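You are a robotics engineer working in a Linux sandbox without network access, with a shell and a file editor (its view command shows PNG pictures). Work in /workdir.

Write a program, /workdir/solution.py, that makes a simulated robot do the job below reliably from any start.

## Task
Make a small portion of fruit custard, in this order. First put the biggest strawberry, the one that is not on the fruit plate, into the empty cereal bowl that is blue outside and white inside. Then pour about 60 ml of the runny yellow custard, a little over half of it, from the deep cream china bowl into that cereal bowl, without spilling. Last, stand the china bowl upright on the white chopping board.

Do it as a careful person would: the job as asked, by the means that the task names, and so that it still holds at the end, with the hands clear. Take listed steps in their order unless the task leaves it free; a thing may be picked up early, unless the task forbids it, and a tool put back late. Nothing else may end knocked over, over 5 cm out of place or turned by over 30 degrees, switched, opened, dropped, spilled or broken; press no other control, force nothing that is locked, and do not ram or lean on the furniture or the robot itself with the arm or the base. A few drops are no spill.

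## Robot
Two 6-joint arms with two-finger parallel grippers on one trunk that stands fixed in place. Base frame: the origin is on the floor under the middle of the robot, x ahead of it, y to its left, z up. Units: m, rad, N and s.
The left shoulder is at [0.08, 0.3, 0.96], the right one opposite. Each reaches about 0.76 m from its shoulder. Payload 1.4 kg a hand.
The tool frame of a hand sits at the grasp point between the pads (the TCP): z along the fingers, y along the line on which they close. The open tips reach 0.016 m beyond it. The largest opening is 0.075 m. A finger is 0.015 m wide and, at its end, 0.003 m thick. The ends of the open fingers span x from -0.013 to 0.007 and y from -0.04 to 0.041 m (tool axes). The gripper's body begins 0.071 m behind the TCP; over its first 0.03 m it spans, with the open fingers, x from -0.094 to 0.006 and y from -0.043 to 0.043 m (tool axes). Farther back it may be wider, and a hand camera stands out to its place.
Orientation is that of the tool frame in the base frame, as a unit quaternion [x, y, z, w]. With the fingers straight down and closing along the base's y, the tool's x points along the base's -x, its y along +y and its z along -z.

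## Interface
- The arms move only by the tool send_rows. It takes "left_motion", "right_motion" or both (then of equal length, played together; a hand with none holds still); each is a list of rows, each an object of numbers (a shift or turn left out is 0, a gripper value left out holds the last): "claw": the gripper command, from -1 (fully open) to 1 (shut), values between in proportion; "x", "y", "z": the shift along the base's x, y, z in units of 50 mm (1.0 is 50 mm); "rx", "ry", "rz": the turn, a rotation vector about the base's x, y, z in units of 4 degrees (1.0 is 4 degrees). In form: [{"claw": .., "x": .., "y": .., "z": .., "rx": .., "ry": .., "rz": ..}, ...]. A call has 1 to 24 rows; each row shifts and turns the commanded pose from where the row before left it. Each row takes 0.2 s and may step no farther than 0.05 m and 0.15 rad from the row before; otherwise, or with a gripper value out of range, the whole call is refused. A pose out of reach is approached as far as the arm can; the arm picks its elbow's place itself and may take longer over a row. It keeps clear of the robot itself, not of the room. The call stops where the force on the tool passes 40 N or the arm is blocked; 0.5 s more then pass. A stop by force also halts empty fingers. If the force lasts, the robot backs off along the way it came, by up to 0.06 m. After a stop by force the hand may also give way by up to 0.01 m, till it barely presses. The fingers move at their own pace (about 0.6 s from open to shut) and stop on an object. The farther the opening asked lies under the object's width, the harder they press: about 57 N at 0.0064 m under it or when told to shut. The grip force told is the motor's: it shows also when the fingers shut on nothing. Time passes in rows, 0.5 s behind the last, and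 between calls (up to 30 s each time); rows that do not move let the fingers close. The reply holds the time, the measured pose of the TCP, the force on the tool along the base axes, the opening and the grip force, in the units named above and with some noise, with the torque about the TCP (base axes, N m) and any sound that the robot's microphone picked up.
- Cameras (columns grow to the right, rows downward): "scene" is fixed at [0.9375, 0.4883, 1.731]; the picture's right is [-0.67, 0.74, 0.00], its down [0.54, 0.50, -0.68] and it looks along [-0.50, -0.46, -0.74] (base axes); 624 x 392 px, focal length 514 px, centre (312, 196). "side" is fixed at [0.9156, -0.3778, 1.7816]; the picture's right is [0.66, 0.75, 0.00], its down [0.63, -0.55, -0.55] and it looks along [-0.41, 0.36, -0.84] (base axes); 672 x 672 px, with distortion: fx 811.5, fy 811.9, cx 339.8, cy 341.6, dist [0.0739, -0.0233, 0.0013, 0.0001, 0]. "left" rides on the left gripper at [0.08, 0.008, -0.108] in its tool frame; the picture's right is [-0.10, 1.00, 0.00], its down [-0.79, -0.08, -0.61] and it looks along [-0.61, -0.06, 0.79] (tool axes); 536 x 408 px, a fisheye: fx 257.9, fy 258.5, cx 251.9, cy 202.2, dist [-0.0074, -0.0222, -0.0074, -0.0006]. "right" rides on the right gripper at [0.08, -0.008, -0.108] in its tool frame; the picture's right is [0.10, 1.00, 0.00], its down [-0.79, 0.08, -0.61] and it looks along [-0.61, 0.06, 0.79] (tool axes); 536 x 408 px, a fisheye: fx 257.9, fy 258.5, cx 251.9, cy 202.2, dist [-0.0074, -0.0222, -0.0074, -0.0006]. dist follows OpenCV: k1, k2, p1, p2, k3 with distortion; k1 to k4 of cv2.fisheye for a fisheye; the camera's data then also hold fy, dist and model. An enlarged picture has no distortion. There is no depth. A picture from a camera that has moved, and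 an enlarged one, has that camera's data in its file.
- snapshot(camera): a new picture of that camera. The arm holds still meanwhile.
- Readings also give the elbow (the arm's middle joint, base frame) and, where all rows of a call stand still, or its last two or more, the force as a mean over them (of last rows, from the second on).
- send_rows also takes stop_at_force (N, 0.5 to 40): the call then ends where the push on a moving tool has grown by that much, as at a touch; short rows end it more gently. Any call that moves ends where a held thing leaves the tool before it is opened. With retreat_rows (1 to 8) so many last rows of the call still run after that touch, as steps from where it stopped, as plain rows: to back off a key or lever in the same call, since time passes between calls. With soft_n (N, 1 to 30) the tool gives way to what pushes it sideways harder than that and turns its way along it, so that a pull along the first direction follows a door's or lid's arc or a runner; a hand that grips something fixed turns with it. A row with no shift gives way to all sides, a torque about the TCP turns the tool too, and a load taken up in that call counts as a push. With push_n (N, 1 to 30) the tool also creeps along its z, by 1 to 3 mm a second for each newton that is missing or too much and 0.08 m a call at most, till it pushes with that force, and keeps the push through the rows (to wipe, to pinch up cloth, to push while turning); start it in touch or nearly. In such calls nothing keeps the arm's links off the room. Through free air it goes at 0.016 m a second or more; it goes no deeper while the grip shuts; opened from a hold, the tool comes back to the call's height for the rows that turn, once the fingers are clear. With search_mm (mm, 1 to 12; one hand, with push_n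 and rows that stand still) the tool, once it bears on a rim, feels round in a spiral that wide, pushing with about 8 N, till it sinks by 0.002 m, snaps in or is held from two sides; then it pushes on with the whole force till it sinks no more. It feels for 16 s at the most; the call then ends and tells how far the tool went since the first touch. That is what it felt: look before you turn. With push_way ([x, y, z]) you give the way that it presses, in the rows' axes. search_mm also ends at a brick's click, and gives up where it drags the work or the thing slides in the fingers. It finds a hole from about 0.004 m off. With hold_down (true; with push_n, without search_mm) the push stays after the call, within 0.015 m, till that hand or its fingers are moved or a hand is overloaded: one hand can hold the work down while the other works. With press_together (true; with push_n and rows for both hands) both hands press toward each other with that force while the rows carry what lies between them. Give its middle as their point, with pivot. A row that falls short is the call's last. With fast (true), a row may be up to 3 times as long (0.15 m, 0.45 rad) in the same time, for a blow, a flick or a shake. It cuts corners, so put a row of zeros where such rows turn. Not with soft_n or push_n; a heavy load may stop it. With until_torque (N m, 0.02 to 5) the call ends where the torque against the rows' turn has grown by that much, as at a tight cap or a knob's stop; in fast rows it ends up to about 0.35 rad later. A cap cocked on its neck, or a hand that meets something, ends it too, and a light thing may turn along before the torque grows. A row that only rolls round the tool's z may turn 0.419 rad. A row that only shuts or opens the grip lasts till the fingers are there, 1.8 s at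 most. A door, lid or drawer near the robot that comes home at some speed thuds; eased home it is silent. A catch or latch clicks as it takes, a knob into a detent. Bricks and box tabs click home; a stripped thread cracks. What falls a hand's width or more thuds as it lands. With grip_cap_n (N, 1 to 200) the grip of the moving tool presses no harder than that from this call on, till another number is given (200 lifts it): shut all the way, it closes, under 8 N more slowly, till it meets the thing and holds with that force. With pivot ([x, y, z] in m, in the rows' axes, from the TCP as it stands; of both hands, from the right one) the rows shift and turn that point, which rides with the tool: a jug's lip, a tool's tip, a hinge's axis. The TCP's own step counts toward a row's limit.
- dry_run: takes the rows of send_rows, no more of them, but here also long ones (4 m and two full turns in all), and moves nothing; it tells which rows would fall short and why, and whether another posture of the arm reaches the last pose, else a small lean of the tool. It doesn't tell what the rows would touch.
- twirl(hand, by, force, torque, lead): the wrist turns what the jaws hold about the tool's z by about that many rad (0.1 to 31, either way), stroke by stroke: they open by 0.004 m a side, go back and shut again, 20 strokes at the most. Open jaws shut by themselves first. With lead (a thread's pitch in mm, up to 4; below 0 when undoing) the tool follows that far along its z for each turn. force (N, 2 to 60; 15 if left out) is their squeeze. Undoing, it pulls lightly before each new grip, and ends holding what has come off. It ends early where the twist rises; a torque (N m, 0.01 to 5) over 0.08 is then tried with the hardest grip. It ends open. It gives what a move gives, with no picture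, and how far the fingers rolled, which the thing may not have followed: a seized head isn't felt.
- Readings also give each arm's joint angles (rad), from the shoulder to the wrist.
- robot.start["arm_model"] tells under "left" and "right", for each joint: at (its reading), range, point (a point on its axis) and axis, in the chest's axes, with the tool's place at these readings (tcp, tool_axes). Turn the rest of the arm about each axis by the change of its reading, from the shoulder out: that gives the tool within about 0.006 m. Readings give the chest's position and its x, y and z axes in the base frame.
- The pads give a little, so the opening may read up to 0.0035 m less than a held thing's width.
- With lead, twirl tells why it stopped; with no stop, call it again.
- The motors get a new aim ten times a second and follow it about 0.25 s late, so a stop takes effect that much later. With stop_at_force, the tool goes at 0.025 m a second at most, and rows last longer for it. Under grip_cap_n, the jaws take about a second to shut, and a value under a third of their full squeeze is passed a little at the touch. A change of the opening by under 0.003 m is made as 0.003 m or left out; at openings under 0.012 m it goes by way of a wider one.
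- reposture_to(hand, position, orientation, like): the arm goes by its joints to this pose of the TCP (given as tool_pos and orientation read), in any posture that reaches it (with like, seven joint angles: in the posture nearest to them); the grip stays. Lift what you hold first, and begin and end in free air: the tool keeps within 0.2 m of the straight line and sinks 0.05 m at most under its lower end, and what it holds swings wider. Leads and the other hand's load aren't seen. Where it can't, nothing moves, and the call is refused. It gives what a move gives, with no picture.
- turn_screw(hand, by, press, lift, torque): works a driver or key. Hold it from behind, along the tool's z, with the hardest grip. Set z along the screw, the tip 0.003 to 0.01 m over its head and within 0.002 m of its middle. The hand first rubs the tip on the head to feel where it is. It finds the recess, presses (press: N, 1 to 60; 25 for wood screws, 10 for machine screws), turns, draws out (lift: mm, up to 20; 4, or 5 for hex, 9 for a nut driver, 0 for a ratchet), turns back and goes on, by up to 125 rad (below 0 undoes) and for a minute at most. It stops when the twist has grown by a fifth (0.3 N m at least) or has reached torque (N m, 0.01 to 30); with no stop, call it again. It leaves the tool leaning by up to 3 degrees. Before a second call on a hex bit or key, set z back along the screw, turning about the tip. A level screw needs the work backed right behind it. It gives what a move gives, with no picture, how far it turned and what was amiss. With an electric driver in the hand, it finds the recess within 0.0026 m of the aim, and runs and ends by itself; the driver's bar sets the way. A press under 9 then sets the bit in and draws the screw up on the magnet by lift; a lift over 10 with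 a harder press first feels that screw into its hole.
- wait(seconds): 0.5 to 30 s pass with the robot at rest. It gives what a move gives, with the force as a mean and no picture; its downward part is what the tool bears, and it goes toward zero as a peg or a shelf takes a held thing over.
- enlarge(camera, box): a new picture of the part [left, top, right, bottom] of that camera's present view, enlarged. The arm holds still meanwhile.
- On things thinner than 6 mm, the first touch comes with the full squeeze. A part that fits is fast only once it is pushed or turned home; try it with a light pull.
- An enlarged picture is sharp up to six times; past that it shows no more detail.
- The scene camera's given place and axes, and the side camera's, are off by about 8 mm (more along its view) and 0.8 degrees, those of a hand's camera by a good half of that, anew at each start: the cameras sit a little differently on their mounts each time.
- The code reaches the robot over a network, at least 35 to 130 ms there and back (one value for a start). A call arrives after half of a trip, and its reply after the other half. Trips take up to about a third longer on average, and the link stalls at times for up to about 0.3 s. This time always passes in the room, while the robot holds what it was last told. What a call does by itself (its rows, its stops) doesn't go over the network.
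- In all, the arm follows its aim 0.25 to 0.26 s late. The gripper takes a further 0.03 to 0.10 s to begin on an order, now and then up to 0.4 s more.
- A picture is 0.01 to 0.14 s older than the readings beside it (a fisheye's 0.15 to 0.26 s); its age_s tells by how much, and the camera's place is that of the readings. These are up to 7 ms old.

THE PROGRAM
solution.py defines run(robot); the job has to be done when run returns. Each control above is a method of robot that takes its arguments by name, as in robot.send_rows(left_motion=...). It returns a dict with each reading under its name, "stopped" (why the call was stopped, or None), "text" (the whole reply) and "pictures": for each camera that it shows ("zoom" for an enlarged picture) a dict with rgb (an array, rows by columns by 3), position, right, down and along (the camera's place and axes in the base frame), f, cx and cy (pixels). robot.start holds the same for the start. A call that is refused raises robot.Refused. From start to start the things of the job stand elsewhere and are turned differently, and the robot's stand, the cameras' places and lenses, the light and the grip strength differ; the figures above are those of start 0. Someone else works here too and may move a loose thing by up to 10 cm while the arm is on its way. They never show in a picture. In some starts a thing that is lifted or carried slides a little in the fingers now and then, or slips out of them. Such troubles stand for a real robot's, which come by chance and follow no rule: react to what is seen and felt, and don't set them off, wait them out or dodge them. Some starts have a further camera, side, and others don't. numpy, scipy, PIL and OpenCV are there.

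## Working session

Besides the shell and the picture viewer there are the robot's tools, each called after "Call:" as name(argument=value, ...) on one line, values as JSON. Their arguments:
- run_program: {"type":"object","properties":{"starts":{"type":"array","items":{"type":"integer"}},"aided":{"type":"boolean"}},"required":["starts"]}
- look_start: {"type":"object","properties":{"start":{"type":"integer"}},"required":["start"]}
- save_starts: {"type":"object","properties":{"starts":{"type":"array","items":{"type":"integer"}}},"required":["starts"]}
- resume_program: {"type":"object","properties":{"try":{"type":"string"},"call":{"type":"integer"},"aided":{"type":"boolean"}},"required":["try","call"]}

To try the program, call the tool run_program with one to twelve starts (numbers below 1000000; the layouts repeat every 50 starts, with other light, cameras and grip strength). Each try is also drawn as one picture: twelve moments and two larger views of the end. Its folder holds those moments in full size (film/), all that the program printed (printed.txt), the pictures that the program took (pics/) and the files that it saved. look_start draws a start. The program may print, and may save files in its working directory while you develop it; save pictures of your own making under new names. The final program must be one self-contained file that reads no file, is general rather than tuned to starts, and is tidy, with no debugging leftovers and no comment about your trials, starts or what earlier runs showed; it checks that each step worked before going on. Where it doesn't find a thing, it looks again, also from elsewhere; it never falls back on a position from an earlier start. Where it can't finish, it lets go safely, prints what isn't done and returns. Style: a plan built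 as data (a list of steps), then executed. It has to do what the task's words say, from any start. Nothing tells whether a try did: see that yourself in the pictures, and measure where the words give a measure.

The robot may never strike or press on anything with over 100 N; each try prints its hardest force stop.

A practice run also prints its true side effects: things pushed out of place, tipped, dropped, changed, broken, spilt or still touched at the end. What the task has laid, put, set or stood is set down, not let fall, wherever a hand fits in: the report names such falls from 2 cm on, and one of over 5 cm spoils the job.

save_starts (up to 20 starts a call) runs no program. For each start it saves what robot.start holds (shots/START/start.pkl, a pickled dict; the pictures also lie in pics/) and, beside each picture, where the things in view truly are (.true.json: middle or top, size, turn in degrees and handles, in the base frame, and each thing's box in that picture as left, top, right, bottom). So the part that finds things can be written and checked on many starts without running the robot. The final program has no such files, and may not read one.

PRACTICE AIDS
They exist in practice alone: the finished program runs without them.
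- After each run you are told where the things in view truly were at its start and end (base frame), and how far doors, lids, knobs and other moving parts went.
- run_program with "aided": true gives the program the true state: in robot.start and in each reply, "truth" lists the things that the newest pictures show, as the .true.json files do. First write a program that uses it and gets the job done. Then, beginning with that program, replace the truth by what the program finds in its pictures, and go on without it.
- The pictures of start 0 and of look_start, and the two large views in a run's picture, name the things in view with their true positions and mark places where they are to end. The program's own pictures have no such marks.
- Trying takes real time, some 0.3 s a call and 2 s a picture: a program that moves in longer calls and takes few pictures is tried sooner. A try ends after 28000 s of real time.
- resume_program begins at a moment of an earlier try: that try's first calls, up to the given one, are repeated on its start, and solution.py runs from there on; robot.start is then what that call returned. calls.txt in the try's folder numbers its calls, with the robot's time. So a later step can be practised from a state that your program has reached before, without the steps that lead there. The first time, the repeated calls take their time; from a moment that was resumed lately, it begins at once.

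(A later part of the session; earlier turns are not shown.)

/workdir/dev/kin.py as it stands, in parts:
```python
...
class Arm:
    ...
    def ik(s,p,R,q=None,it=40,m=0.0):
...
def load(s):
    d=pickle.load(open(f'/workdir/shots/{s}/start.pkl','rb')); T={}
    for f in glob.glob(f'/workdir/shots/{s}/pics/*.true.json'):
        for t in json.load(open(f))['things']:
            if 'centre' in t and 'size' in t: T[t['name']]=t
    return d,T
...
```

View /workdir/dev/m1.png

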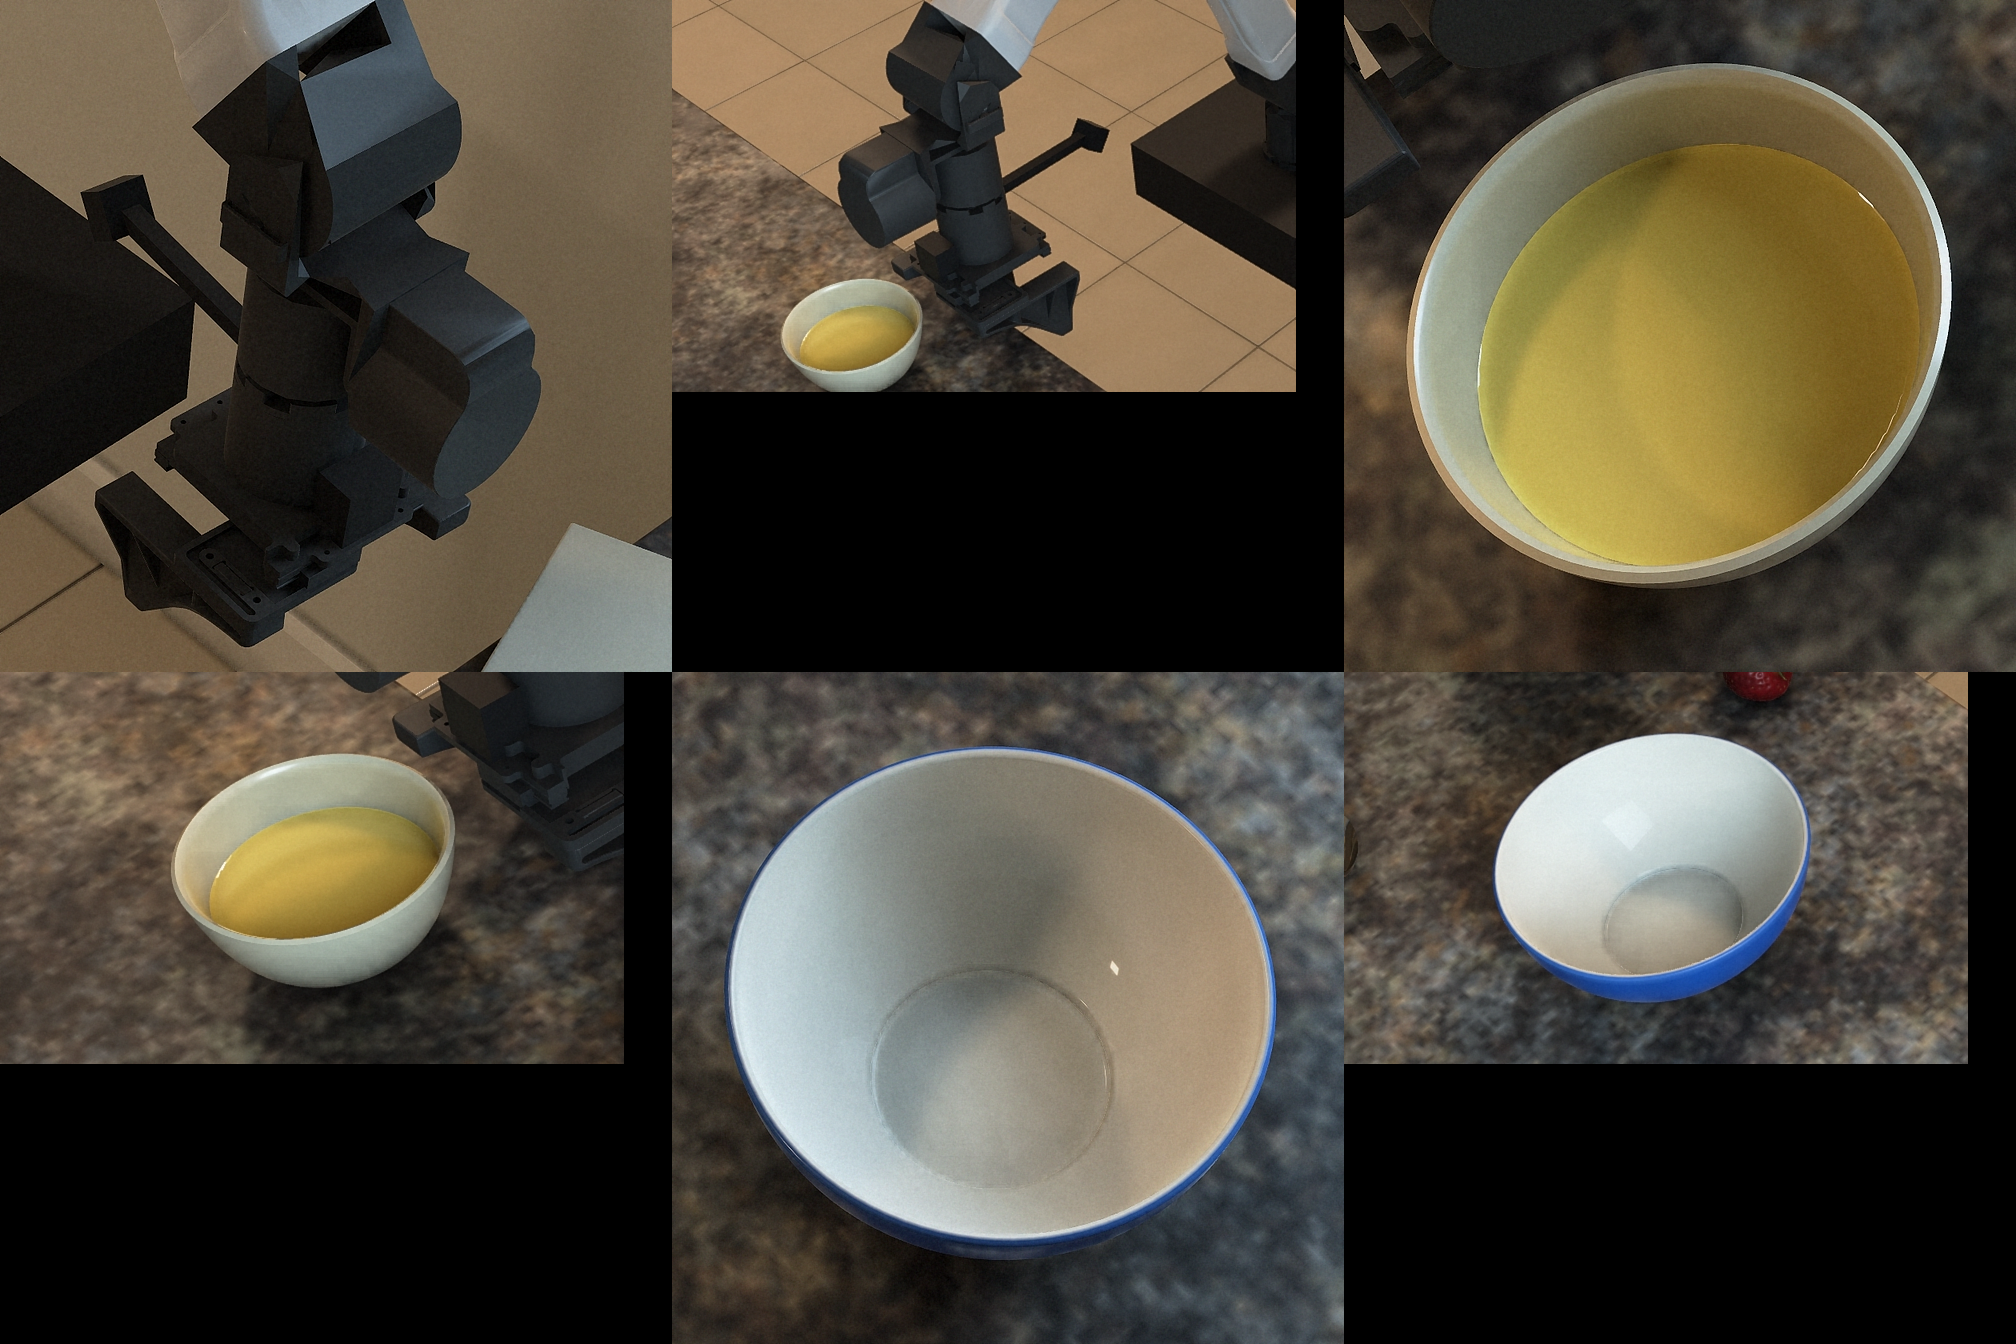

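```bash
cd /workdir/dev; cat > reach2.py <<'E'
from kin import *
d,T=load(0); arm=Arm(d,'right')
def Rz(a): return Rot.from_rotvec([0,0,a]).as_matrix()
def grasp(alpha,flip,beta=np.radians(18),depth=0.008):
    n=np.array([1,0,0.]);t=np.array([0,1,0.]);u=np.array([0,0,1.])
    w=-np.cos(beta)*u+np.sin(beta)*n; nn=np.cos(beta)*n+np.sin(beta)*u
    z=np.cos(alpha)*w+np.sin(alpha)*t; y=nn*flip; x=np.cross(y,z)
    return np.array([-0.0535,0,0.051])+depth*w, np.c_[x,y,z]
def solve(p,R):
    q0=arm.at.copy(); q0[0]=np.arctan2(p[1]+0.3,p[0]-0.06); q0[1]=0.8;q0[2]=1.0;q0[3]=0.3
    q,e=arm.ik(p,R,q0,m=0.08); return q if e<1e-3 and q[2]>0.3 else None
for flip in (1,):
  for al in range(-70,71,10):
    gp,gR=grasp(np.radians(al),flip); cam=gp+gR@[0.08,-0.008,-0.108]
    res=[]
    for yaw in range(-180,180,15):
        best=None;lo=None
        for r in np.arange(0.30,0.86,0.02):
            c=np.array([0.08+r,-0.3,0.912]); q=solve(c+Rz(np.radians(yaw))@gp,Rz(np.radians(yaw))@gR)
            if q is not None:
                best=r; lo=lo or r
        if best: res.append(f'{yaw}:{lo*100:.0f}-{best*100:.0f}')
    print('flip',flip,'alpha',al,'cam',cam.round(3),' '.join(res))
E
time python3 reach2.py
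```

```text
flip 1 alpha -70 cam [-0.047  0.129  0.005] 15:38-62 30:30-68 45:30-72 60:30-72 75:30-72 90:30-70 105:30-66 120:30-62 135:30-56 150:30-48
flip 1 alpha -60 cam [-0.054  0.134  0.026] 15:30-62 30:30-66 45:30-70 60:30-70 75:30-68 90:30-66 105:30-62 120:30-58 135:30-52 150:30-44
flip 1 alpha -50 cam [-0.061  0.134  0.049] 0:46-54 15:30-62 30:30-64 45:30-66 60:30-66 75:30-66 90:30-62 105:30-58 120:30-54 135:30-48 150:30-38
flip 1 alpha -40 cam [-0.068  0.131  0.071] 0:32-56 15:30-60 30:30-62 45:30-64 60:30-62 75:30-60 90:30-58 105:30-54 120:30-48 135:30-44 150:30-34
flip 1 alpha -30 cam [-0.075  0.123  0.092] 0:30-58 15:30-60 30:30-60 45:30-60 60:30-58 75:30-56 90:30-52 105:30-48 120:30-44 135:30-38
flip 1 alpha -20 cam [-0.082  0.112  0.111] -15:40-56 0:30-58 15:30-58 30:30-58 45:30-56 60:30-54 75:30-52 90:30-48 105:30-44 120:30-38 135:30-32
flip 1 alpha -10 cam [-0.087  0.098  0.129] -15:30-58 0:30-58 15:30-58 30:30-56 45:30-54 60:30-50 75:30-46 90:30-42 105:30-36 120:30-32
flip 1 alpha 0 cam [-0.092  0.08   0.144] -15:30-58 0:30-58 15:30-56 30:30-52 45:30-50 60:30-44 75:30-38 90:30-34
flip 1 alpha 10 cam [-0.096  0.06   0.155] -15:30-60 0:30-56 15:30-54 30:30-50 45:30-44 60:30-36
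flip 1 alpha 20 cam [-0.098  0.038  0.163] -135:30-30 -30:30-50 -15:30-60 0:30-56 15:30-52 30:30-44 45:30-34
flip 1 alpha 30 cam [-0.1    0.015  0.168] -150:30-34 -135:30-32 -30:30-62 -15:30-58 0:30-54 15:30-48 30:30-36
flip 1 alpha 40 cam [-0.1   -0.008  0.169] -150:30-40 -135:30-32 -30:30-62 -15:30-60 0:30-52 15:30-42
flip 1 alpha 50 cam [-0.099 -0.031  0.165] -150:30-44 -135:30-30 -30:30-60 -15:30-60 0:30-50
flip 1 alpha 60 cam [-0.097 -0.054  0.158] -150:30-48 -30:30-52 -15:30-58 0:30-44
flip 1 alpha 70 cam [-0.093 -0.074  0.148] -150:30-44 -30:30-44 -15:30-60
real	0m59.453s
user	0m58.864s
sys	0m0.023s
```

```bash
cd /workdir; cat > dev/lib0.py <<'E'
import numpy as np, pickle
from scipy.spatial.transform import Rotation as Rot
J=[0,1,3,4,5,6]
def skew(a): return np.array([[0,-a[2],a[1]],[a[2],0,-a[0]],[-a[1],a[0],0]])
def unit(v): return np.asarray(v,float)/np.linalg.norm(v)
def rot(v): return Rot.from_rotvec(v).as_matrix()
def Rz(a): return rot([0,0,a])
class Arm:
    def __init__(s,start,side):
        m=start['arm_model'][side]; c=np.array(start['chest position']); s.side=side
        s.at=np.array(m['at'])[J]; s.lo,s.hi=np.array(m['range'])[J].T
        s.pt=np.array(m['point'])[J]+c; ax=np.array(m['axis'])[J]; s.ax=ax/np.linalg.norm(ax,axis=1)[:,None]
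        s.tcp=np.array(m['tcp'])+c; s.R0=Rot.from_matrix(np.array(m['tool_axes']).T).as_matrix()
        s.K=[skew(a) for a in s.ax]; s.K2=[k@k for k in s.K]
    def fk(s,q):
        R=np.eye(3); t=np.zeros(3); P=np.empty((6,3)); A=np.empty((6,3))
        for i in range(6):
            P[i]=R@s.pt[i]+t; A[i]=R@s.ax[i]
            d=q[i]-s.at[i]
            R=R@(np.eye(3)+np.sin(d)*s.K[i]+(1-np.cos(d))*s.K2[i]); t=P[i]-R@s.pt[i]
        return R@s.tcp+t,R@s.R0,P,A
    def ik(s,p,R,q=None,it=60,m=0.0):
        if q is None:
            q=s.at.copy(); q[0]=np.arctan2(p[1]-s.pt[0][1],p[0]-0.06)*s.ax[0][2]; q[1]=0.6;q[2]=1.2;q[3]=0.5
        q=q.copy()
        for _ in range(it):
            pp,RR,P,A=s.fk(q)
            e=np.r_[p-pp,0.2*Rot.from_matrix(R@RR.T).as_rotvec()]
            if e@e<1e-8: break
            Jm=np.vstack([np.cross(A,pp-P).T,0.2*A.T])
            dq=np.linalg.solve(Jm.T@Jm+1e-4*np.eye(6),Jm.T@e)
            dq*=min(1,0.5/np.abs(dq).max())
            q=np.clip(q+dq,s.lo+m,s.hi-m)
        return q,np.linalg.norm(e)
class Hand:
    def __init__(s,robot,side,st):
        s.robot=robot; s.side=side; s.arm=Arm(robot.start,side); s.st=st
    @property
    def p(s): return np.array(s.st[s.side+'_tool_pos'])
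    @property
    def R(s): return Rot.from_quat(s.st[s.side+'_orientation']).as_matrix()
    @property
    def q(s): return np.array(s.st[s.side+'_joint angles'])[J]
    def send(s,rows,**k):
        for i in range(0,len(rows),24):
            r=s.robot.send_rows(**{s.side+'_motion':rows[i:i+24]},**k); s.st.update(r)
            odd=[l for l in r['text'].split('\n') if not l.startswith(('time_s','left_','right_','chest'))]
            if odd or r['stopped']: print('   !',r['stopped'],odd)
            if r['stopped']: break
        return r
    def follow(s,poses,p0=None,R0=None,**k):
        p,R=(s.p,s.R) if p0 is None else (p0,R0); rows=[]
        for pp,RR in poses:
            d=(pp-p)/0.05; w=np.degrees(Rot.from_matrix(RR@R.T).as_rotvec())/4
            rows.append(dict(zip(('x','y','z','rx','ry','rz'),map(float,np.r_[d,w])))); p,R=pp,RR
        return s.send(rows,**k)
    def line(s,p,R=None,step=0.02,turn=0.08,**k):
        p=np.array(p,float); R=s.R if R is None else R; w=Rot.from_matrix(R@s.R.T).as_rotvec()
        n=int(max(1,np.ceil(np.linalg.norm(p-s.p)/step),np.ceil(np.linalg.norm(w)/turn)))
        return s.follow([(s.p+(p-s.p)*t,rot(w*t)@s.R) for t in np.arange(1,n+1)/n],**k)
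    def joints(s,q):
        for n in range(2,200):
            P=[s.arm.fk(s.q+(q-s.q)*t)[:2] for t in np.arange(n+1)/n]
            if all(np.linalg.norm(a[0]-b[0])<0.04 and Rot.from_matrix(a[1]@b[1].T).magnitude()<0.13 for a,b in zip(P,P[1:])): break
        return s.follow(P[1:],*P[0])
    def goto(s,p,R):
        q,e=s.arm.ik(np.array(p,float),R,m=0.03)
        if e>1e-3: print('unreachable',e,q)
        return s.joints(q)
    def err(s,p,R): return ((s.p-p)*1000).round(1),np.degrees(Rot.from_matrix(s.R@R.T).as_rotvec()).round(1)
def project(cam,P):
    P=np.asarray(P,float)-cam['position']; x,y,z=P@cam['right'],P@cam['down'],P@cam['along']
    a,b=x/z,y/z
    if cam.get('model')=='fisheye':
        r=np.hypot(x,y); th=np.arctan2(r,z); k=cam['dist']; t2=th*th
        f=th*(1+t2*(k[0]+t2*(k[1]+t2*(k[2]+t2*k[3]))))/np.maximum(r,1e-9); a,b=x*f,y*f
    elif cam.get('model')=='radial':
        k1,k2,p1,p2,k3=cam['dist']; r2=a*a+b*b; g=1+r2*(k1+r2*(k2+r2*k3))
        a,b=a*g+2*p1*a*b+p2*(r2+2*a*a),b*g+p1*(r2+2*b*b)+2*p2*a*b
    return np.stack([cam['f']*a+cam['cx'],cam.get('fy',cam['f'])*b+cam['cy']],-1)
def zoom(robot,name,cam,p,rad):
    c=project(cam,p); h=cam['f']*rad/np.linalg.norm(np.array(p)-cam['position']); H,W=cam['rgb'].shape[:2]
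    box=[int(max(0,c[0]-h)),int(max(0,c[1]-h)),int(min(W,c[0]+h)),int(min(H,c[1]+h))]
    return robot.enlarge(camera=name,box=box)['pictures']['zoom']
E
cat dev/lib0.py > solution.py; cat >> solution.py <<'E'
def run(robot):
    st=dict(robot.start); R_=Hand(robot,'right',st); side=robot.start['pictures']['side']; out=[]
    R_.line(R_.p+[-0.02,0,0.12])
    p=np.array([0.50,-0.18,1.10]); v=unit(p-side['position'])
    z=unit(np.array([1,0,0.])-v*v[0]); 
    for claw in (-1,1):
      for name,x in (('x',v),('y',np.cross(z,v))):
        R=np.c_[x,np.cross(z,x),z]
        R_.goto(p,R); print(R_.err(p,R)); R_.line(p,R); print(R_.err(p,R),R_.q)
        R_.send([{'claw':claw}]*2)
        out.append((zoom(robot,'side',side,R_.p+R_.R@[-0.02,0,-0.10],0.15),R_.p,R_.R))
        out.append((robot.snapshot(camera='right')['pictures']['right'],R_.p,R_.R))
    pickle.dump(out,open('zooms.pkl','wb'))
E
```

```text
(no output)
```

Call:
run_program(starts=[0], aided=true)

```text
start 0: the program ran to its end; ended at 22 s after 21 calls; force stops 0; side effects: none; picture: runs/005_start0/film.png
truly, at the start (base frame, m): big strawberry middle [0.505, -0.17, 0.918], turned -6.0 degrees; cereal bowl middle [0.646, -0.075, 0.934], turned 9.0 degrees; deep china bowl middle [0.555, -0.327, 0.926], turned -87.0 degrees; chopping board top [0.566, 0.301, 0.912], turned -70.0 degrees; chopping board middle [0.566, 0.301, 0.906], turned -70.0 degrees; top counter drawer middle [0.682, -0.25, 0.771], slid to 0.0 (shut 0.0, open 0.475); spoon middle [0.732, -0.315, 0.909], turned 85.0 degrees; second counter drawer middle [0.682, -0.25, 0.629], slid to 0.0 (shut 0.0, open 0.475); baking cupboard door middle [0.484, 0.363, 0.506], turned to 0.0 degrees (shut 0.0, open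 108.0); glass sugar bowl middle [0.82, -0.188, 0.926], turned -90.0 degrees
truly, at the end (base frame, m): big strawberry middle [0.505, -0.17, 0.918], turned -6.0 degrees; cereal bowl middle [0.646, -0.075, 0.934], turned 9.0 degrees; deep china bowl middle [0.555, -0.327, 0.926], turned -87.0 degrees; chopping board top [0.566, 0.301, 0.912], turned -70.0 degrees; chopping board middle [0.566, 0.301, 0.906], turned -70.0 degrees; spoon middle [0.732, -0.315, 0.909], turned 85.0 degrees; glass sugar bowl middle [0.82, -0.188, 0.926], turned -90.0 degrees; top counter drawer middle [0.682, -0.25, 0.771], slid to 0.0 (shut 0.0, open 0.475); fluted glass bowl middle [0.859, -0.293, 0.928], turned -90.0 degrees; baking cupboard door middle [0.484, 0.363, 0.506], turned to 0.0 degrees (shut 0.0, open 108.0); saffron box lid middle [0.897, -0.149, 0.93], turned -92.0 degrees; saffron box middle [0.896, -0.148, 0.925], turned -92.0 degrees
truly, parts that move: top counter drawer slides from 0 (shut) to 475 (open) mm: 0 at the start, 0 to 0 on the way, 0 at the end; second counter drawer slides from 0 (shut) to 475 (open) mm: 0 at the start, 0 to 0 on the way, 0 at the end; baking cupboard door turns from 0 (shut) to 108 (open) degrees: 0 at the start, 0 to 0 on the way, 0 at the end
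   ! None ["right joints allow a turn about the tool's z of: [2.094, -2.094]"]
   ! None ["right joints allow a turn about the tool's z of: [1.571, -2.443]"]
(array([ 0.3, -2.5,  3.6]), array([-0.3, -0.2, -0. ]))
   ! None ["right joints allow a turn about the tool's z of: [1.571, -2.443]"]
(array([-0.5,  0.2, -0.3]), array([-0.2, -0.1,  0.1])) [ 0.265 -0.021  1.719  0.38   1.662  0.37 ]
   ! None ["right joints allow a turn about the tool's z of: [1.571, -2.443]"]
   ! None ["right joints allow a turn about the tool's z of: [0.0, -4.014]"]
(array([ 0.7,  4.4, -0.8]), array([-0.5,  0.5, -0.5]))
   ! None ["right joints allow a turn about the tool's z of: [0.0, -4.014]"]
(array([-0.5, -1.1, -1.4]), array([ 0.1,  0.1, -0.6])) [ 0.182 -0.136  2.019  0.194  1.595  1.913]
   ! None ["right joints allow a turn about the tool's z of: [0.0, -4.014]"]
   ! None ["right joints allow a turn about the tool's z of: [1.571, -2.443]"]
(array([-1.3, -1.8,  3.6]), array([ 0.8, -0. ,  0. ]))
   ! None ["right joints allow a turn about the tool's z of: [1.571, -2.443]"]
(array([-0.8,  0.5,  0.3]), array([0.1, 0.2, 0.5])) [ 0.262 -0.019  1.709  0.393  1.649  0.372]
   ! None ["right joints allow a turn about the tool's z of: [1.571, -2.443]"]
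   ! None ["right joints allow a turn about the tool's z of: [0.0, -4.014]"]
(array([ 2.7,  1.5, -2.2]), array([-0.6,  0.7,  0.2]))
   ! None ["right joints allow a turn about the tool's z of: [0.0, -4.014]"]
(array([-0.4,  0. ,  0.1]), array([ 0. ,  0. , -0.1])) [ 0.183 -0.134  2.012  0.201  1.59   1.908]
   ! None ["right joints allow a turn about the tool's z of: [0.0, -4.014]"]
```

```bash
cd /workdir/dev; cat > v1.py <<'E'
from lib0 import *
import cv2
o=pickle.load(open('../runs/005_start0/zooms.pkl','rb'))
M=np.zeros((672*2,672*3,3),np.uint8)
for k,i in enumerate((0,2,4,6)):
    cam,p,R=o[i]; im=(255*(cam['rgb']/255.)**0.55).astype(np.uint8).copy()
    for a in np.arange(-0.10,0.101,0.02):
        for z in np.arange(-0.20,0.041,0.02):
            P=p+R@([-0.044,a,z] if k%2==0 else [a,0,z]); u=project(cam,P)
            cv2.circle(im,tuple(int(round(x)) for x in u),3 if abs(a)<1e-6 or abs(z)<1e-6 else 1,(255,0,0) if abs(z+0.1)>1e-6 else (0,255,0),-1)
    M[(k//2)*672:(k//2+1)*672,(k%2)*672:(k%2+1)*672]=im
M[:408,1344:1344+536]=o[1][0]['rgb']; M[672:672+408,1344:1344+536]=o[7][0]['rgb']
cv2.imwrite('m1.png',M[:,:1880,::-1])
E
python3 v1.py
```

```text
(no output)
```

View /workdir/dev/m1.png

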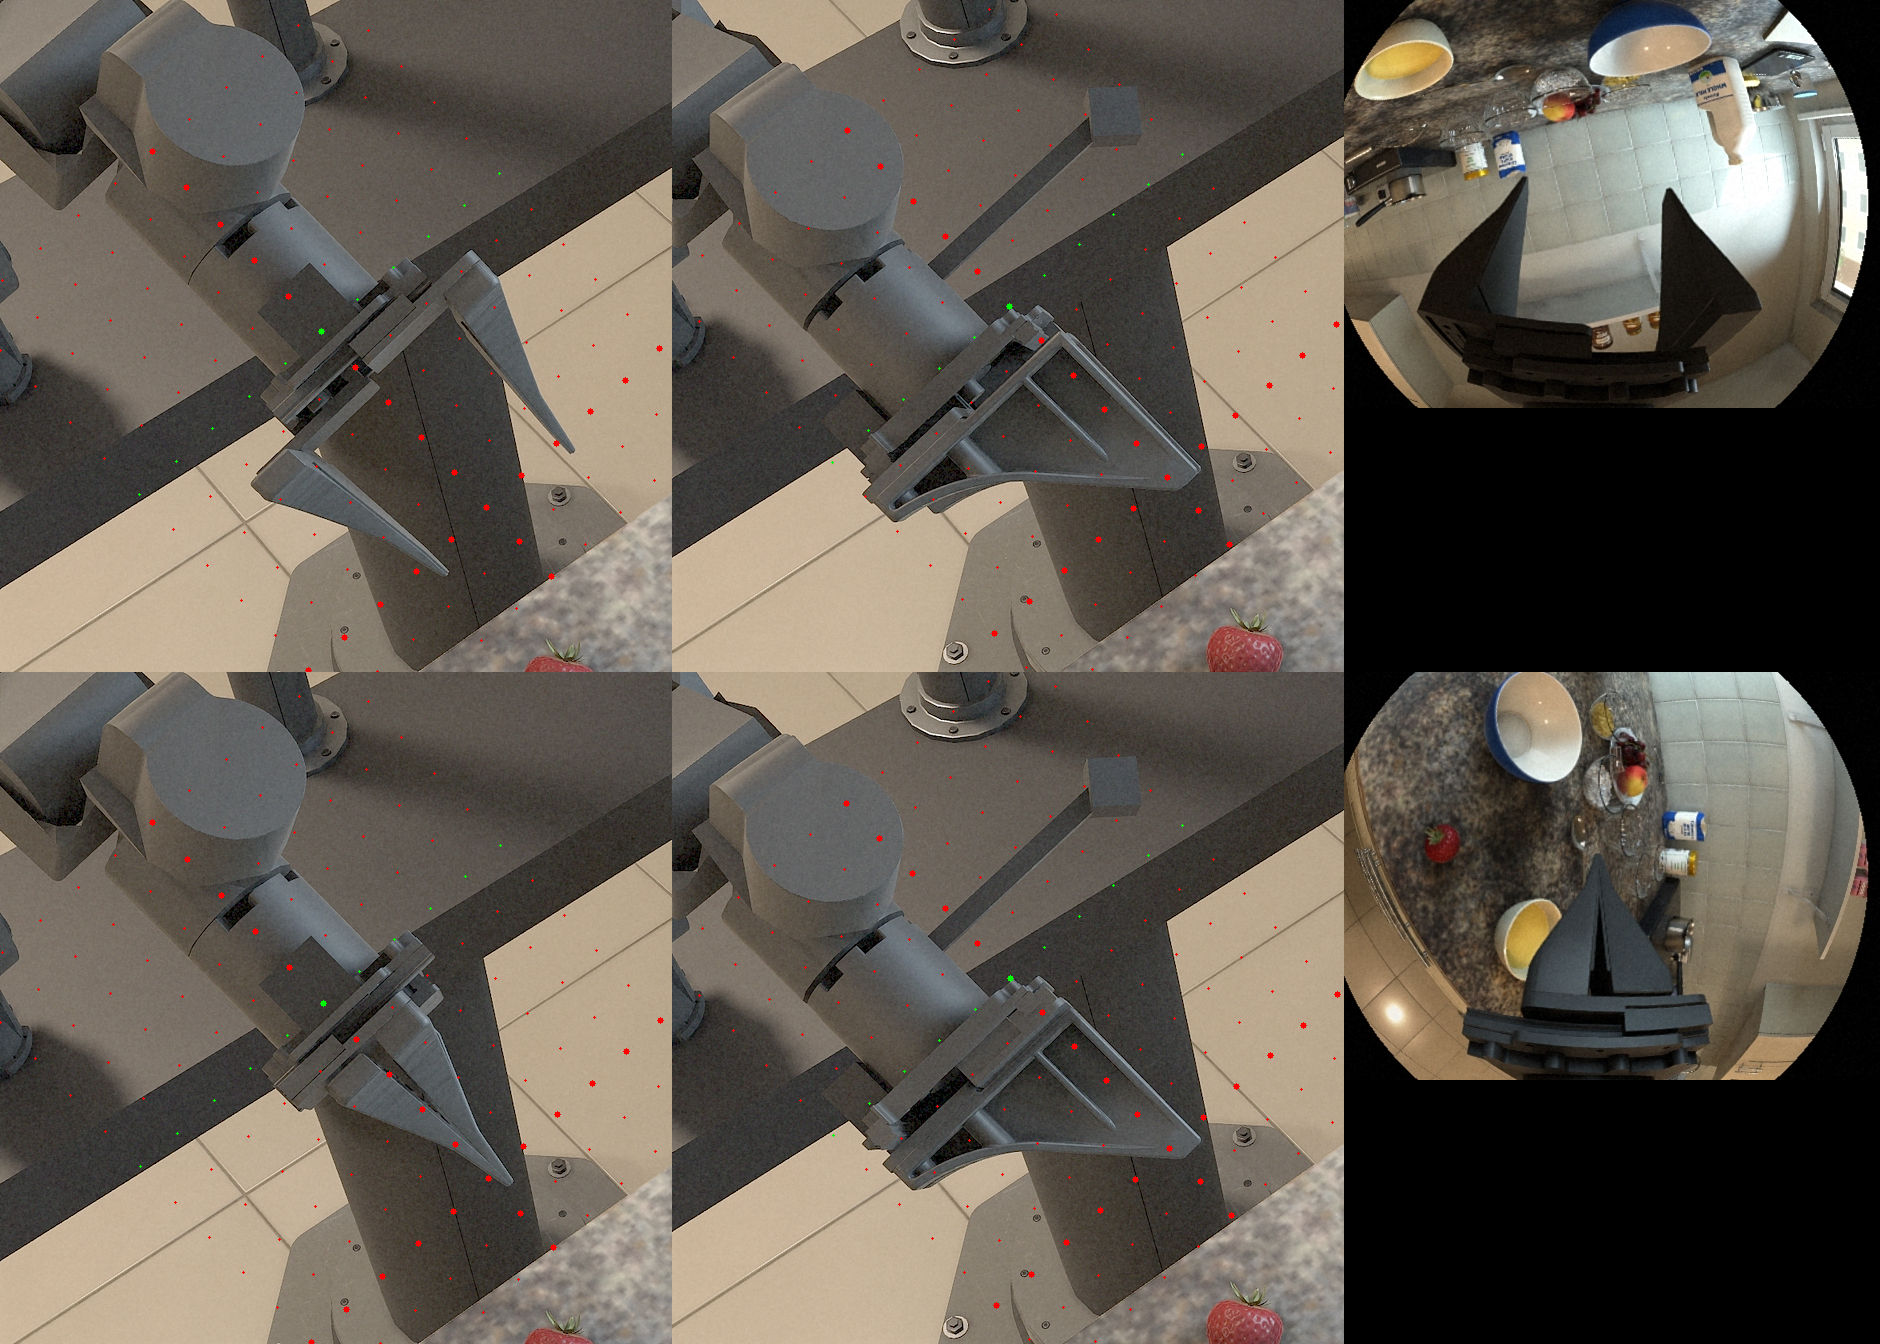

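```bash
cd /workdir/dev; cat > fastik.py <<'E'
import numpy as np
from scipy.spatial.transform import Rotation as Rot
J=[0,1,3,4,5,6]
def skew(a): return np.array([[0,-a[2],a[1]],[a[2],0,-a[0]],[-a[1],a[0],0]])
class Arm:
    def __init__(s,start,side):
        m=start['arm_model'][side]; c=np.array(start['chest position']); s.side=side
        s.at=np.array(m['at'])[J]; s.lo,s.hi=np.array(m['range'])[J].T
        s.pt=np.array(m['point'])[J]+c; ax=np.array(m['axis'])[J]; s.ax=ax/np.linalg.norm(ax,axis=1)[:,None]
        s.tcp=np.array(m['tcp'])+c; s.R0=Rot.from_matrix(np.array(m['tool_axes']).T).as_matrix()
        s.K=np.array([skew(a) for a in s.ax]); s.K2=s.K@s.K
    def fk(s,q):
        n=len(q); R=np.broadcast_to(np.eye(3),(n,3,3)); t=np.zeros((n,3)); P=np.empty((n,6,3)); A=np.empty((n,6,3))
        for i in range(6):
            P[:,i]=R@s.pt[i]+t; A[:,i]=R@s.ax[i]
            d=(q[:,i]-s.at[i])[:,None,None]
            R=R@(np.eye(3)+np.sin(d)*s.K[i]+(1-np.cos(d))*s.K2[i]); t=P[:,i]-R@s.pt[i]
        return R@s.tcp+t,R@s.R0,P,A
    def ik(s,p,R,it=30,m=0.08):
        n=len(p); q=np.tile(np.array([0,0.6,1.2,0.5,1.57,0]),(n,1)); q[:,0]=np.arctan2(p[:,1]-s.pt[0][1],p[:,0]-0.06)*s.ax[0][2]
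        lo=s.lo+m; lo[2]=0.3
        for _ in range(it):
            pp,RR,P,A=s.fk(q)
            e=np.c_[p-pp,0.2*Rot.from_matrix(R@RR.transpose(0,2,1)).as_rotvec()]
            Jt=np.concatenate([np.cross(A,pp[:,None]-P),0.2*A],2)
            dq=np.linalg.solve(Jt@Jt.transpose(0,2,1)+1e-4*np.eye(6),Jt@e[...,None])[...,0]
            dq*=np.minimum(1,0.5/np.maximum(np.abs(dq).max(1,keepdims=True),1e-9))
            q=np.clip(q+dq,lo,s.hi-m)
        return q,np.linalg.norm(e,axis=1)
E
cat > reach3.py <<'E'
from kin import load
from fastik import *
d,T=load(0); arm=Arm(d,'right')
def rot(v): return Rot.from_rotvec(v).as_matrix()
def Rz(a): return rot([0,0,a])
def grasp(alpha,flip,beta=np.radians(18),depth=0.004):
    n=np.array([1,0,0.]);t=np.array([0,1,0.]);u=np.array([0,0,1.])
    w=-np.cos(beta)*u+np.sin(beta)*n; nn=np.cos(beta)*n+np.sin(beta)*u
    z=np.cos(alpha)*w+np.sin(alpha)*t; y=nn*flip; x=np.cross(y,z)
    return np.array([-0.0535,0,0.051])+depth*w, np.c_[x,y,z]
rs=np.arange(0.44,0.82,0.02); yaws=np.arange(-180,180,15)
for al in (-50,-40,-30,-20,0,20):
  gp,gR=grasp(np.radians(al),1)
  for psi in (-90,-45,0,30,60,90):
    ps=np.radians(psi); dirn=np.array([np.cos(ps),np.sin(ps),0]); lip=0.054*dirn+[0,0,0.051]
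    ok=np.ones((len(yaws),len(rs)),bool); 
    for tilt,h in ((0,1.04),(25,1.02),(45,1.0),(65,1.0)):
        Tm=rot(np.cross([0,0,1],dirn)*np.radians(tilt)); P=[];RR=[]
        for y in yaws:
            B=Rz(np.radians(y))@Tm
            for r in rs: P.append(np.array([0.08+r,-0.3,h])+B@(gp-lip)); RR.append(B@gR)
        q,e=arm.ik(np.array(P),np.array(RR)); ok&=(e<1e-3).reshape(ok.shape)
    cam=Tm@(gp+gR@[0.09,0,-0.12]-lip)
    best=[(rs[o].max(),y,rs[o].min()) for y,o in zip(yaws,ok) if o.any()]
    print('alpha',al,'psi',psi,'cam-lip',cam.round(2),' '.join(f'{y}:{lo*100:.0f}-{r*100:.0f}' for r,y,lo in best if r>max(best)[0]-0.05))
E
time python3 reach3.py
```

```text
alpha -50 psi -90 cam-lip [-0.05  0.08  0.19] 
alpha -50 psi -45 cam-lip [-0.01  0.1   0.18] 
alpha -50 psi 0 cam-lip [-0.04  0.15  0.1 ] 75:44-56 90:44-56
alpha -50 psi 30 cam-lip [-0.09  0.13  0.03] 30:58-58 45:44-62 60:44-62 75:44-58
alpha -50 psi 60 cam-lip [-0.09  0.08 -0.04] 30:56-62 45:44-62 60:44-60
alpha -50 psi 90 cam-lip [-0.05  0.04 -0.09] 
alpha -40 psi -90 cam-lip [-0.06  0.06  0.19] 
alpha -40 psi -45 cam-lip [-0.    0.08  0.19] 
alpha -40 psi 0 cam-lip [-0.02  0.15  0.12] 75:44-50 90:44-52
alpha -40 psi 30 cam-lip [-0.07  0.14  0.04] 45:44-58 60:44-58 75:44-54
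alpha -40 psi 60 cam-lip [-0.09  0.1  -0.03] 30:44-58 45:44-58 60:44-56
alpha -40 psi 90 cam-lip [-0.06  0.06 -0.07] 30:56-56 45:48-56 60:44-54
alpha -30 psi -90 cam-lip [-0.07  0.03  0.2 ] 0:44-46
alpha -30 psi -45 cam-lip [0.01 0.06 0.2 ] 
alpha -30 psi 0 cam-lip [-0.01  0.14  0.13] 90:44-46
alpha -30 psi 30 cam-lip [-0.05  0.15  0.06] 45:44-50 60:44-52 75:44-48
alpha -30 psi 60 cam-lip [-0.08  0.12 -0.01] 30:44-56 45:44-54
alpha -30 psi 90 cam-lip [-0.07  0.08 -0.05] 15:44-54 30:44-54 45:44-52
alpha -20 psi -90 cam-lip [-0.08  0.01  0.19] 0:44-50
alpha -20 psi -45 cam-lip [0.01 0.04 0.21] 
alpha -20 psi 0 cam-lip [0.01 0.13 0.15] 
alpha -20 psi 30 cam-lip [-0.04  0.15  0.08] 60:44-48
alpha -20 psi 60 cam-lip [-0.08  0.13  0.02] 30:44-52 45:44-50
alpha -20 psi 90 cam-lip [-0.08  0.1  -0.03] 15:44-52 30:44-50 45:44-48
alpha 0 psi -90 cam-lip [-0.09 -0.04  0.18] 0:44-52
alpha 0 psi -45 cam-lip [ 0.02 -0.02  0.21] 
alpha 0 psi 0 cam-lip [0.04 0.09 0.18] 
alpha 0 psi 30 cam-lip [-0.01  0.14  0.12] 
alpha 0 psi 60 cam-lip [-0.06  0.14  0.07] 
alpha 0 psi 90 cam-lip [-0.09  0.12  0.01] 0:44-50 15:44-46
alpha 20 psi -90 cam-lip [-0.1  -0.08  0.14] 
alpha 20 psi -45 cam-lip [ 0.01 -0.07  0.19] 
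alpha 20 psi 0 cam-lip [0.06 0.04 0.19] 
alpha 20 psi 30 cam-lip [0.02 0.11 0.16] 
alpha 20 psi 60 cam-lip [-0.04  0.13  0.11] 
alpha 20 psi 90 cam-lip [-0.1   0.12  0.07] 0:44-48
real	0m6.861s
user	0m6.970s
sys	0m0.044s
```

```bash
cd /workdir; sed -i "s/('time_s','left_','right_','chest')/('time_s','left_','right_','chest','right joints allow','left joints allow')/" dev/lib0.py; cat dev/lib0.py > solution.py; cat >> solution.py <<'E'
def pitch(a,yaw=0): return Rz(np.radians(yaw))@rot([0,-np.radians(a),0])@np.diag([-1.,1,-1])
def run(robot):
    st=dict(robot.start); R_=Hand(robot,'right',st); out=[]
    T={t['name']:np.array(t['centre']) for t in st['truth'] if 'centre' in t}
    R_.line(R_.p+[-0.02,0,0.12])
    R_.goto([0.50,-0.33,1.08],pitch(62)); R_.line([0.47,-0.33,0.975],pitch(62))
    cam=robot.snapshot(camera='right')['pictures']['right']
    out.append(zoom(robot,'right',cam,T['deep china bowl'],0.08))
    R_.line([0.47,-0.33,1.08],pitch(62))
    R_.goto([0.50,-0.09,1.08],pitch(62)); R_.line([0.52,-0.09,0.99],pitch(62))
    cam=robot.snapshot(camera='right')['pictures']['right']
    out.append(zoom(robot,'right',cam,T['cereal bowl'],0.10))
    R_.line([0.47,-0.12,1.08],pitch(62))
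    R_.goto([0.52,-0.33,1.05],pitch(22))
    cam=robot.snapshot(camera='right')['pictures']['right']; out.append(cam)
    out.append(zoom(robot,'right',cam,T['deep china bowl'],0.08))
    pickle.dump(out,open('zooms.pkl','wb'))
E
```

```text
(no output)
```

Call:
run_program(starts=[0], aided=true)

```text
start 0: the program ran to its end; ended at 15 s after 14 calls; force stops 0; side effects: none; picture: runs/006_start0/film.png
truly, at the start (base frame, m): big strawberry middle [0.505, -0.17, 0.918], turned -6.0 degrees; cereal bowl middle [0.646, -0.075, 0.934], turned 9.0 degrees; deep china bowl middle [0.555, -0.327, 0.926], turned -87.0 degrees; chopping board top [0.566, 0.301, 0.912], turned -70.0 degrees; chopping board middle [0.566, 0.301, 0.906], turned -70.0 degrees; top counter drawer middle [0.682, -0.25, 0.771], slid to 0.0 (shut 0.0, open 0.475); spoon middle [0.732, -0.315, 0.909], turned 85.0 degrees; second counter drawer middle [0.682, -0.25, 0.629], slid to 0.0 (shut 0.0, open 0.475); baking cupboard door middle [0.484, 0.363, 0.506], turned to 0.0 degrees (shut 0.0, open 108.0); glass sugar bowl middle [0.82, -0.188, 0.926], turned -90.0 degrees
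truly, at the end (base frame, m): big strawberry middle [0.505, -0.17, 0.918], turned -6.0 degrees; cereal bowl middle [0.646, -0.075, 0.934], turned 9.0 degrees; deep china bowl middle [0.555, -0.327, 0.926], turned -87.0 degrees; chopping board top [0.566, 0.301, 0.912], turned -70.0 degrees; chopping board middle [0.566, 0.301, 0.906], turned -70.0 degrees; spoon middle [0.732, -0.315, 0.909], turned 85.0 degrees; top counter drawer middle [0.682, -0.25, 0.771], slid to 0.0 (shut 0.0, open 0.475); glass sugar bowl middle [0.82, -0.188, 0.926], turned -90.0 degrees; fluted glass bowl middle [0.859, -0.293, 0.928], turned -90.0 degrees; whisk middle [0.775, -0.58, 0.927], turned 86.0 degrees; fluted glass bowl middle [0.9, -0.425, 0.928], turned -83.0 degrees; baking cupboard door middle [0.484, 0.363, 0.506], turned to 0.0 degrees (shut 0.0, open 108.0); saffron box lid middle [0.897, -0.149, 0.93], turned -92.0 degrees; saffron box middle [0.896, -0.148, 0.925], turned -92.0 degrees; apple middle [0.93, -0.202, 0.944], turned -90.0 degrees
truly, parts that move: top counter drawer slides from 0 (shut) to 475 (open) mm: 0 at the start, 0 to 0 on the way, 0 at the end; second counter drawer slides from 0 (shut) to 475 (open) mm: 0 at the start, 0 to 0 on the way, 0 at the end; baking cupboard door turns from 0 (shut) to 108 (open) degrees: 0 at the start, 0 to 0 on the way, 0 at the end
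unreachable 0.0028156906419894317 [-0.06839779  0.74605871  0.49741171  1.50589     1.54518209 -0.06342937]
```

```bash
cd /workdir/dev; cat > show.py <<'E'
import sys,pickle,glob,numpy as np,cv2
def tile(ims,n=3,w=536,out='/workdir/dev/m1.png',labels=None):
    T=[]
    for i,im in enumerate(ims):
        s=w/im.shape[1]; t=cv2.resize(np.ascontiguousarray(im),None,fx=s,fy=s,interpolation=cv2.INTER_AREA) if s!=1 else im.copy()
        if labels: cv2.putText(t,str(labels[i]),(4,16),0,0.5,(255,0,255),1)
        T.append(t)
    rows=[]
    for i in range(0,len(T),n):
        h=max(t.shape[0] for t in T[i:i+n]); r=np.zeros((h,w*n,3),np.uint8)
        for j,t in enumerate(T[i:i+n]): r[:t.shape[0],j*w:j*w+t.shape[1]]=t
        rows.append(r)
    cv2.imwrite(out,np.vstack(rows)[:,:,::-1])
def last(pat='*'): return sorted(glob.glob(f'/workdir/runs/{pat}'))[-1]
E
python3 -c "
from show import *
o=pickle.load(open(last()+'/zooms.pkl','rb')); tile([c['rgb'] for c in o],n=2)
for c in o: print({k:v for k,v in c.items() if k!='rgb'})"
```

```text
{'position': array([ 0.3364, -0.3358,  0.9546]), 'right': array([-0.0438,  0.9954, -0.0859]), 'down': array([-0.1754,  0.077 ,  0.9815]), 'along': array([0.9836, 0.058 , 0.1711]), 'f': 579.6, 'cx': 265.8, 'cy': 497.0, 'age_s': 0.217}
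{'position': array([ 0.3886, -0.0935,  0.9742]), 'right': array([-0.0389,  0.9954, -0.0879]), 'down': array([-0.1799,  0.0796,  0.9804]), 'along': array([0.9829, 0.0539, 0.1761]), 'f': 521.5, 'cx': 231.2, 'cy': 506.2, 'age_s': 0.218}
{'position': array([ 0.4052, -0.3365,  1.1256]), 'right': array([-0.0787,  0.9964, -0.0318]), 'down': array([0.4809, 0.0658, 0.8743]), 'along': array([ 0.8733,  0.0535, -0.4843]), 'f': 257.9, 'cx': 251.9, 'cy': 202.2, 'fy': 258.5, 'dist': array([-0.0074, -0.0222, -0.0074, -0.0006]), 'model': 'fisheye', 'age_s': 0.226}
{'position': array([ 0.4052, -0.3367,  1.1256]), 'right': array([-0.0781,  0.9965, -0.032 ]), 'down': array([0.4809, 0.0657, 0.8744]), 'along': array([ 0.8734,  0.0529, -0.4842]), 'f': 604.1, 'cx': 255.2, 'cy': 597.3, 'age_s': 0.229}
```

View /workdir/dev/m1.png

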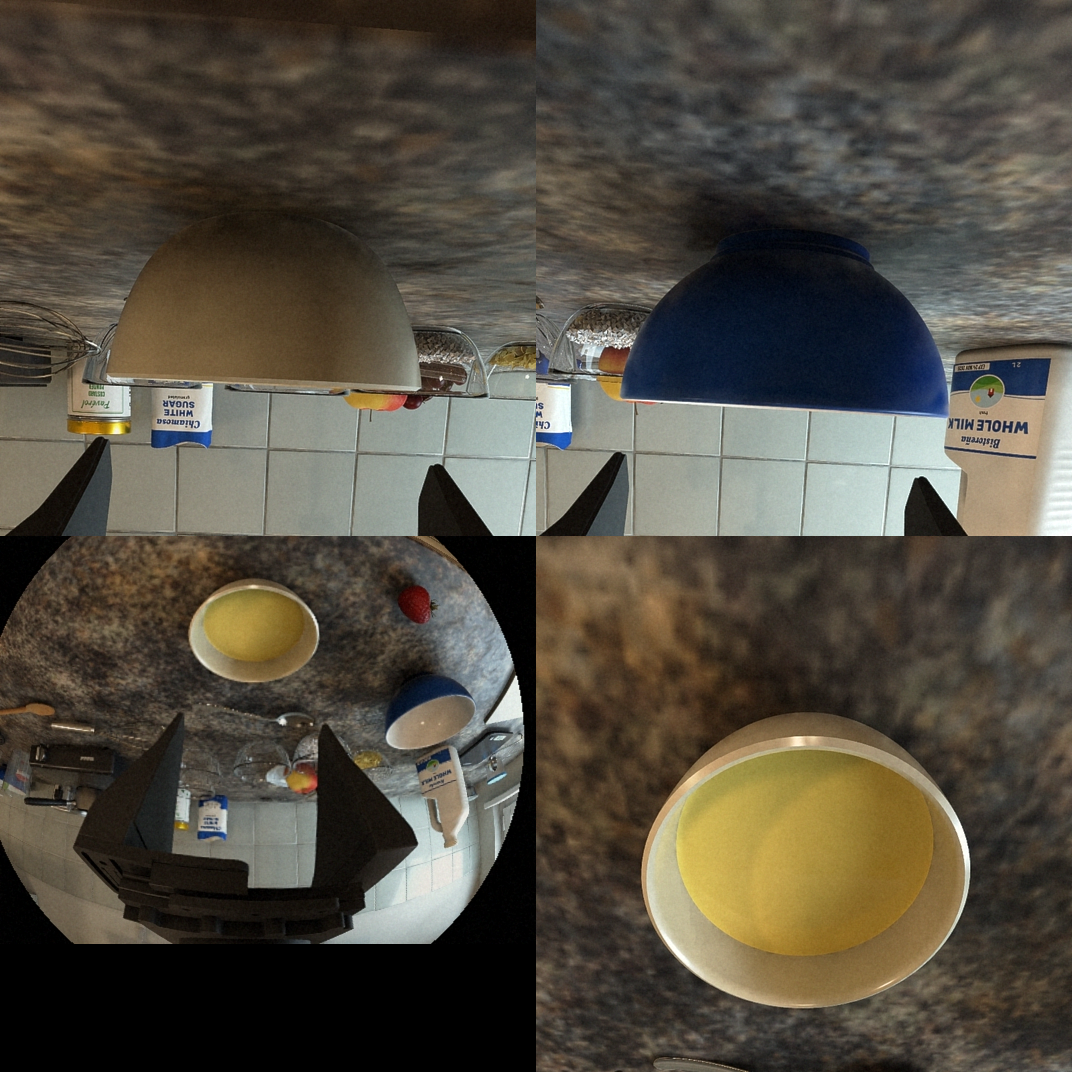

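```bash
cd /workdir/dev; cat > prof.py <<'E'
from show import *
from lib0 import *
from scipy.optimize import least_squares
from scipy import ndimage as ndi
o=pickle.load(open('../runs/006_start0/zooms.pkl','rb'))
cam=o[0]; im=cam['rgb'].astype(float); L=np.log(ndi.gaussian_filter(im,(1,1,0))+8)
# rim ends picked by hand, rim edge-on
def ray(cam,u):
    u=np.atleast_2d(u); d=((u[:,0]-cam['cx'])/cam['f'])[:,None]*cam['right']+((u[:,1]-cam['cy'])/cam['f'])[:,None]*cam['down']+cam['along']
    return d/np.linalg.norm(d,axis=1)[:,None]
big=cv2.resize((255*(im/255)**0.5).astype(np.uint8)[190:410,90:440],None,fx=4,fy=4,interpolation=cv2.INTER_CUBIC)
a,b=ray(cam,[[107.3,376],[419.8,389.5]])
half=np.arccos(a@b)/2; D=0.0548/np.sin(half); c=unit(a+b); up=unit(np.cross(a,b)); up*=np.sign(up[2]); C=cam['position']+D*c; s=np.cross(up,c)
print(D,C,up)
for z in np.arange(0,0.0511,0.005):
    for r in np.arange(0.015,0.056,0.005):
        for sg in (-1,1):
            P=C-z*up+sg*r*s*np.sqrt(1-(r/D)**2)-c*r*r/D; u=(project(cam,P)-[90,190])*4+1.5
            cv2.circle(big,tuple(int(round(x)) for x in u),2,(255,0,0) if round(r*1000)%10==0 else (0,0,255),-1)
cv2.imwrite('m1.png',big[::-1,::-1,::-1])
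E
python3 prof.py
```

```text
0.21414457124497469 [ 0.55033125 -0.32744473  0.94996257] [0.01991235 0.04452718 0.99880971]
```

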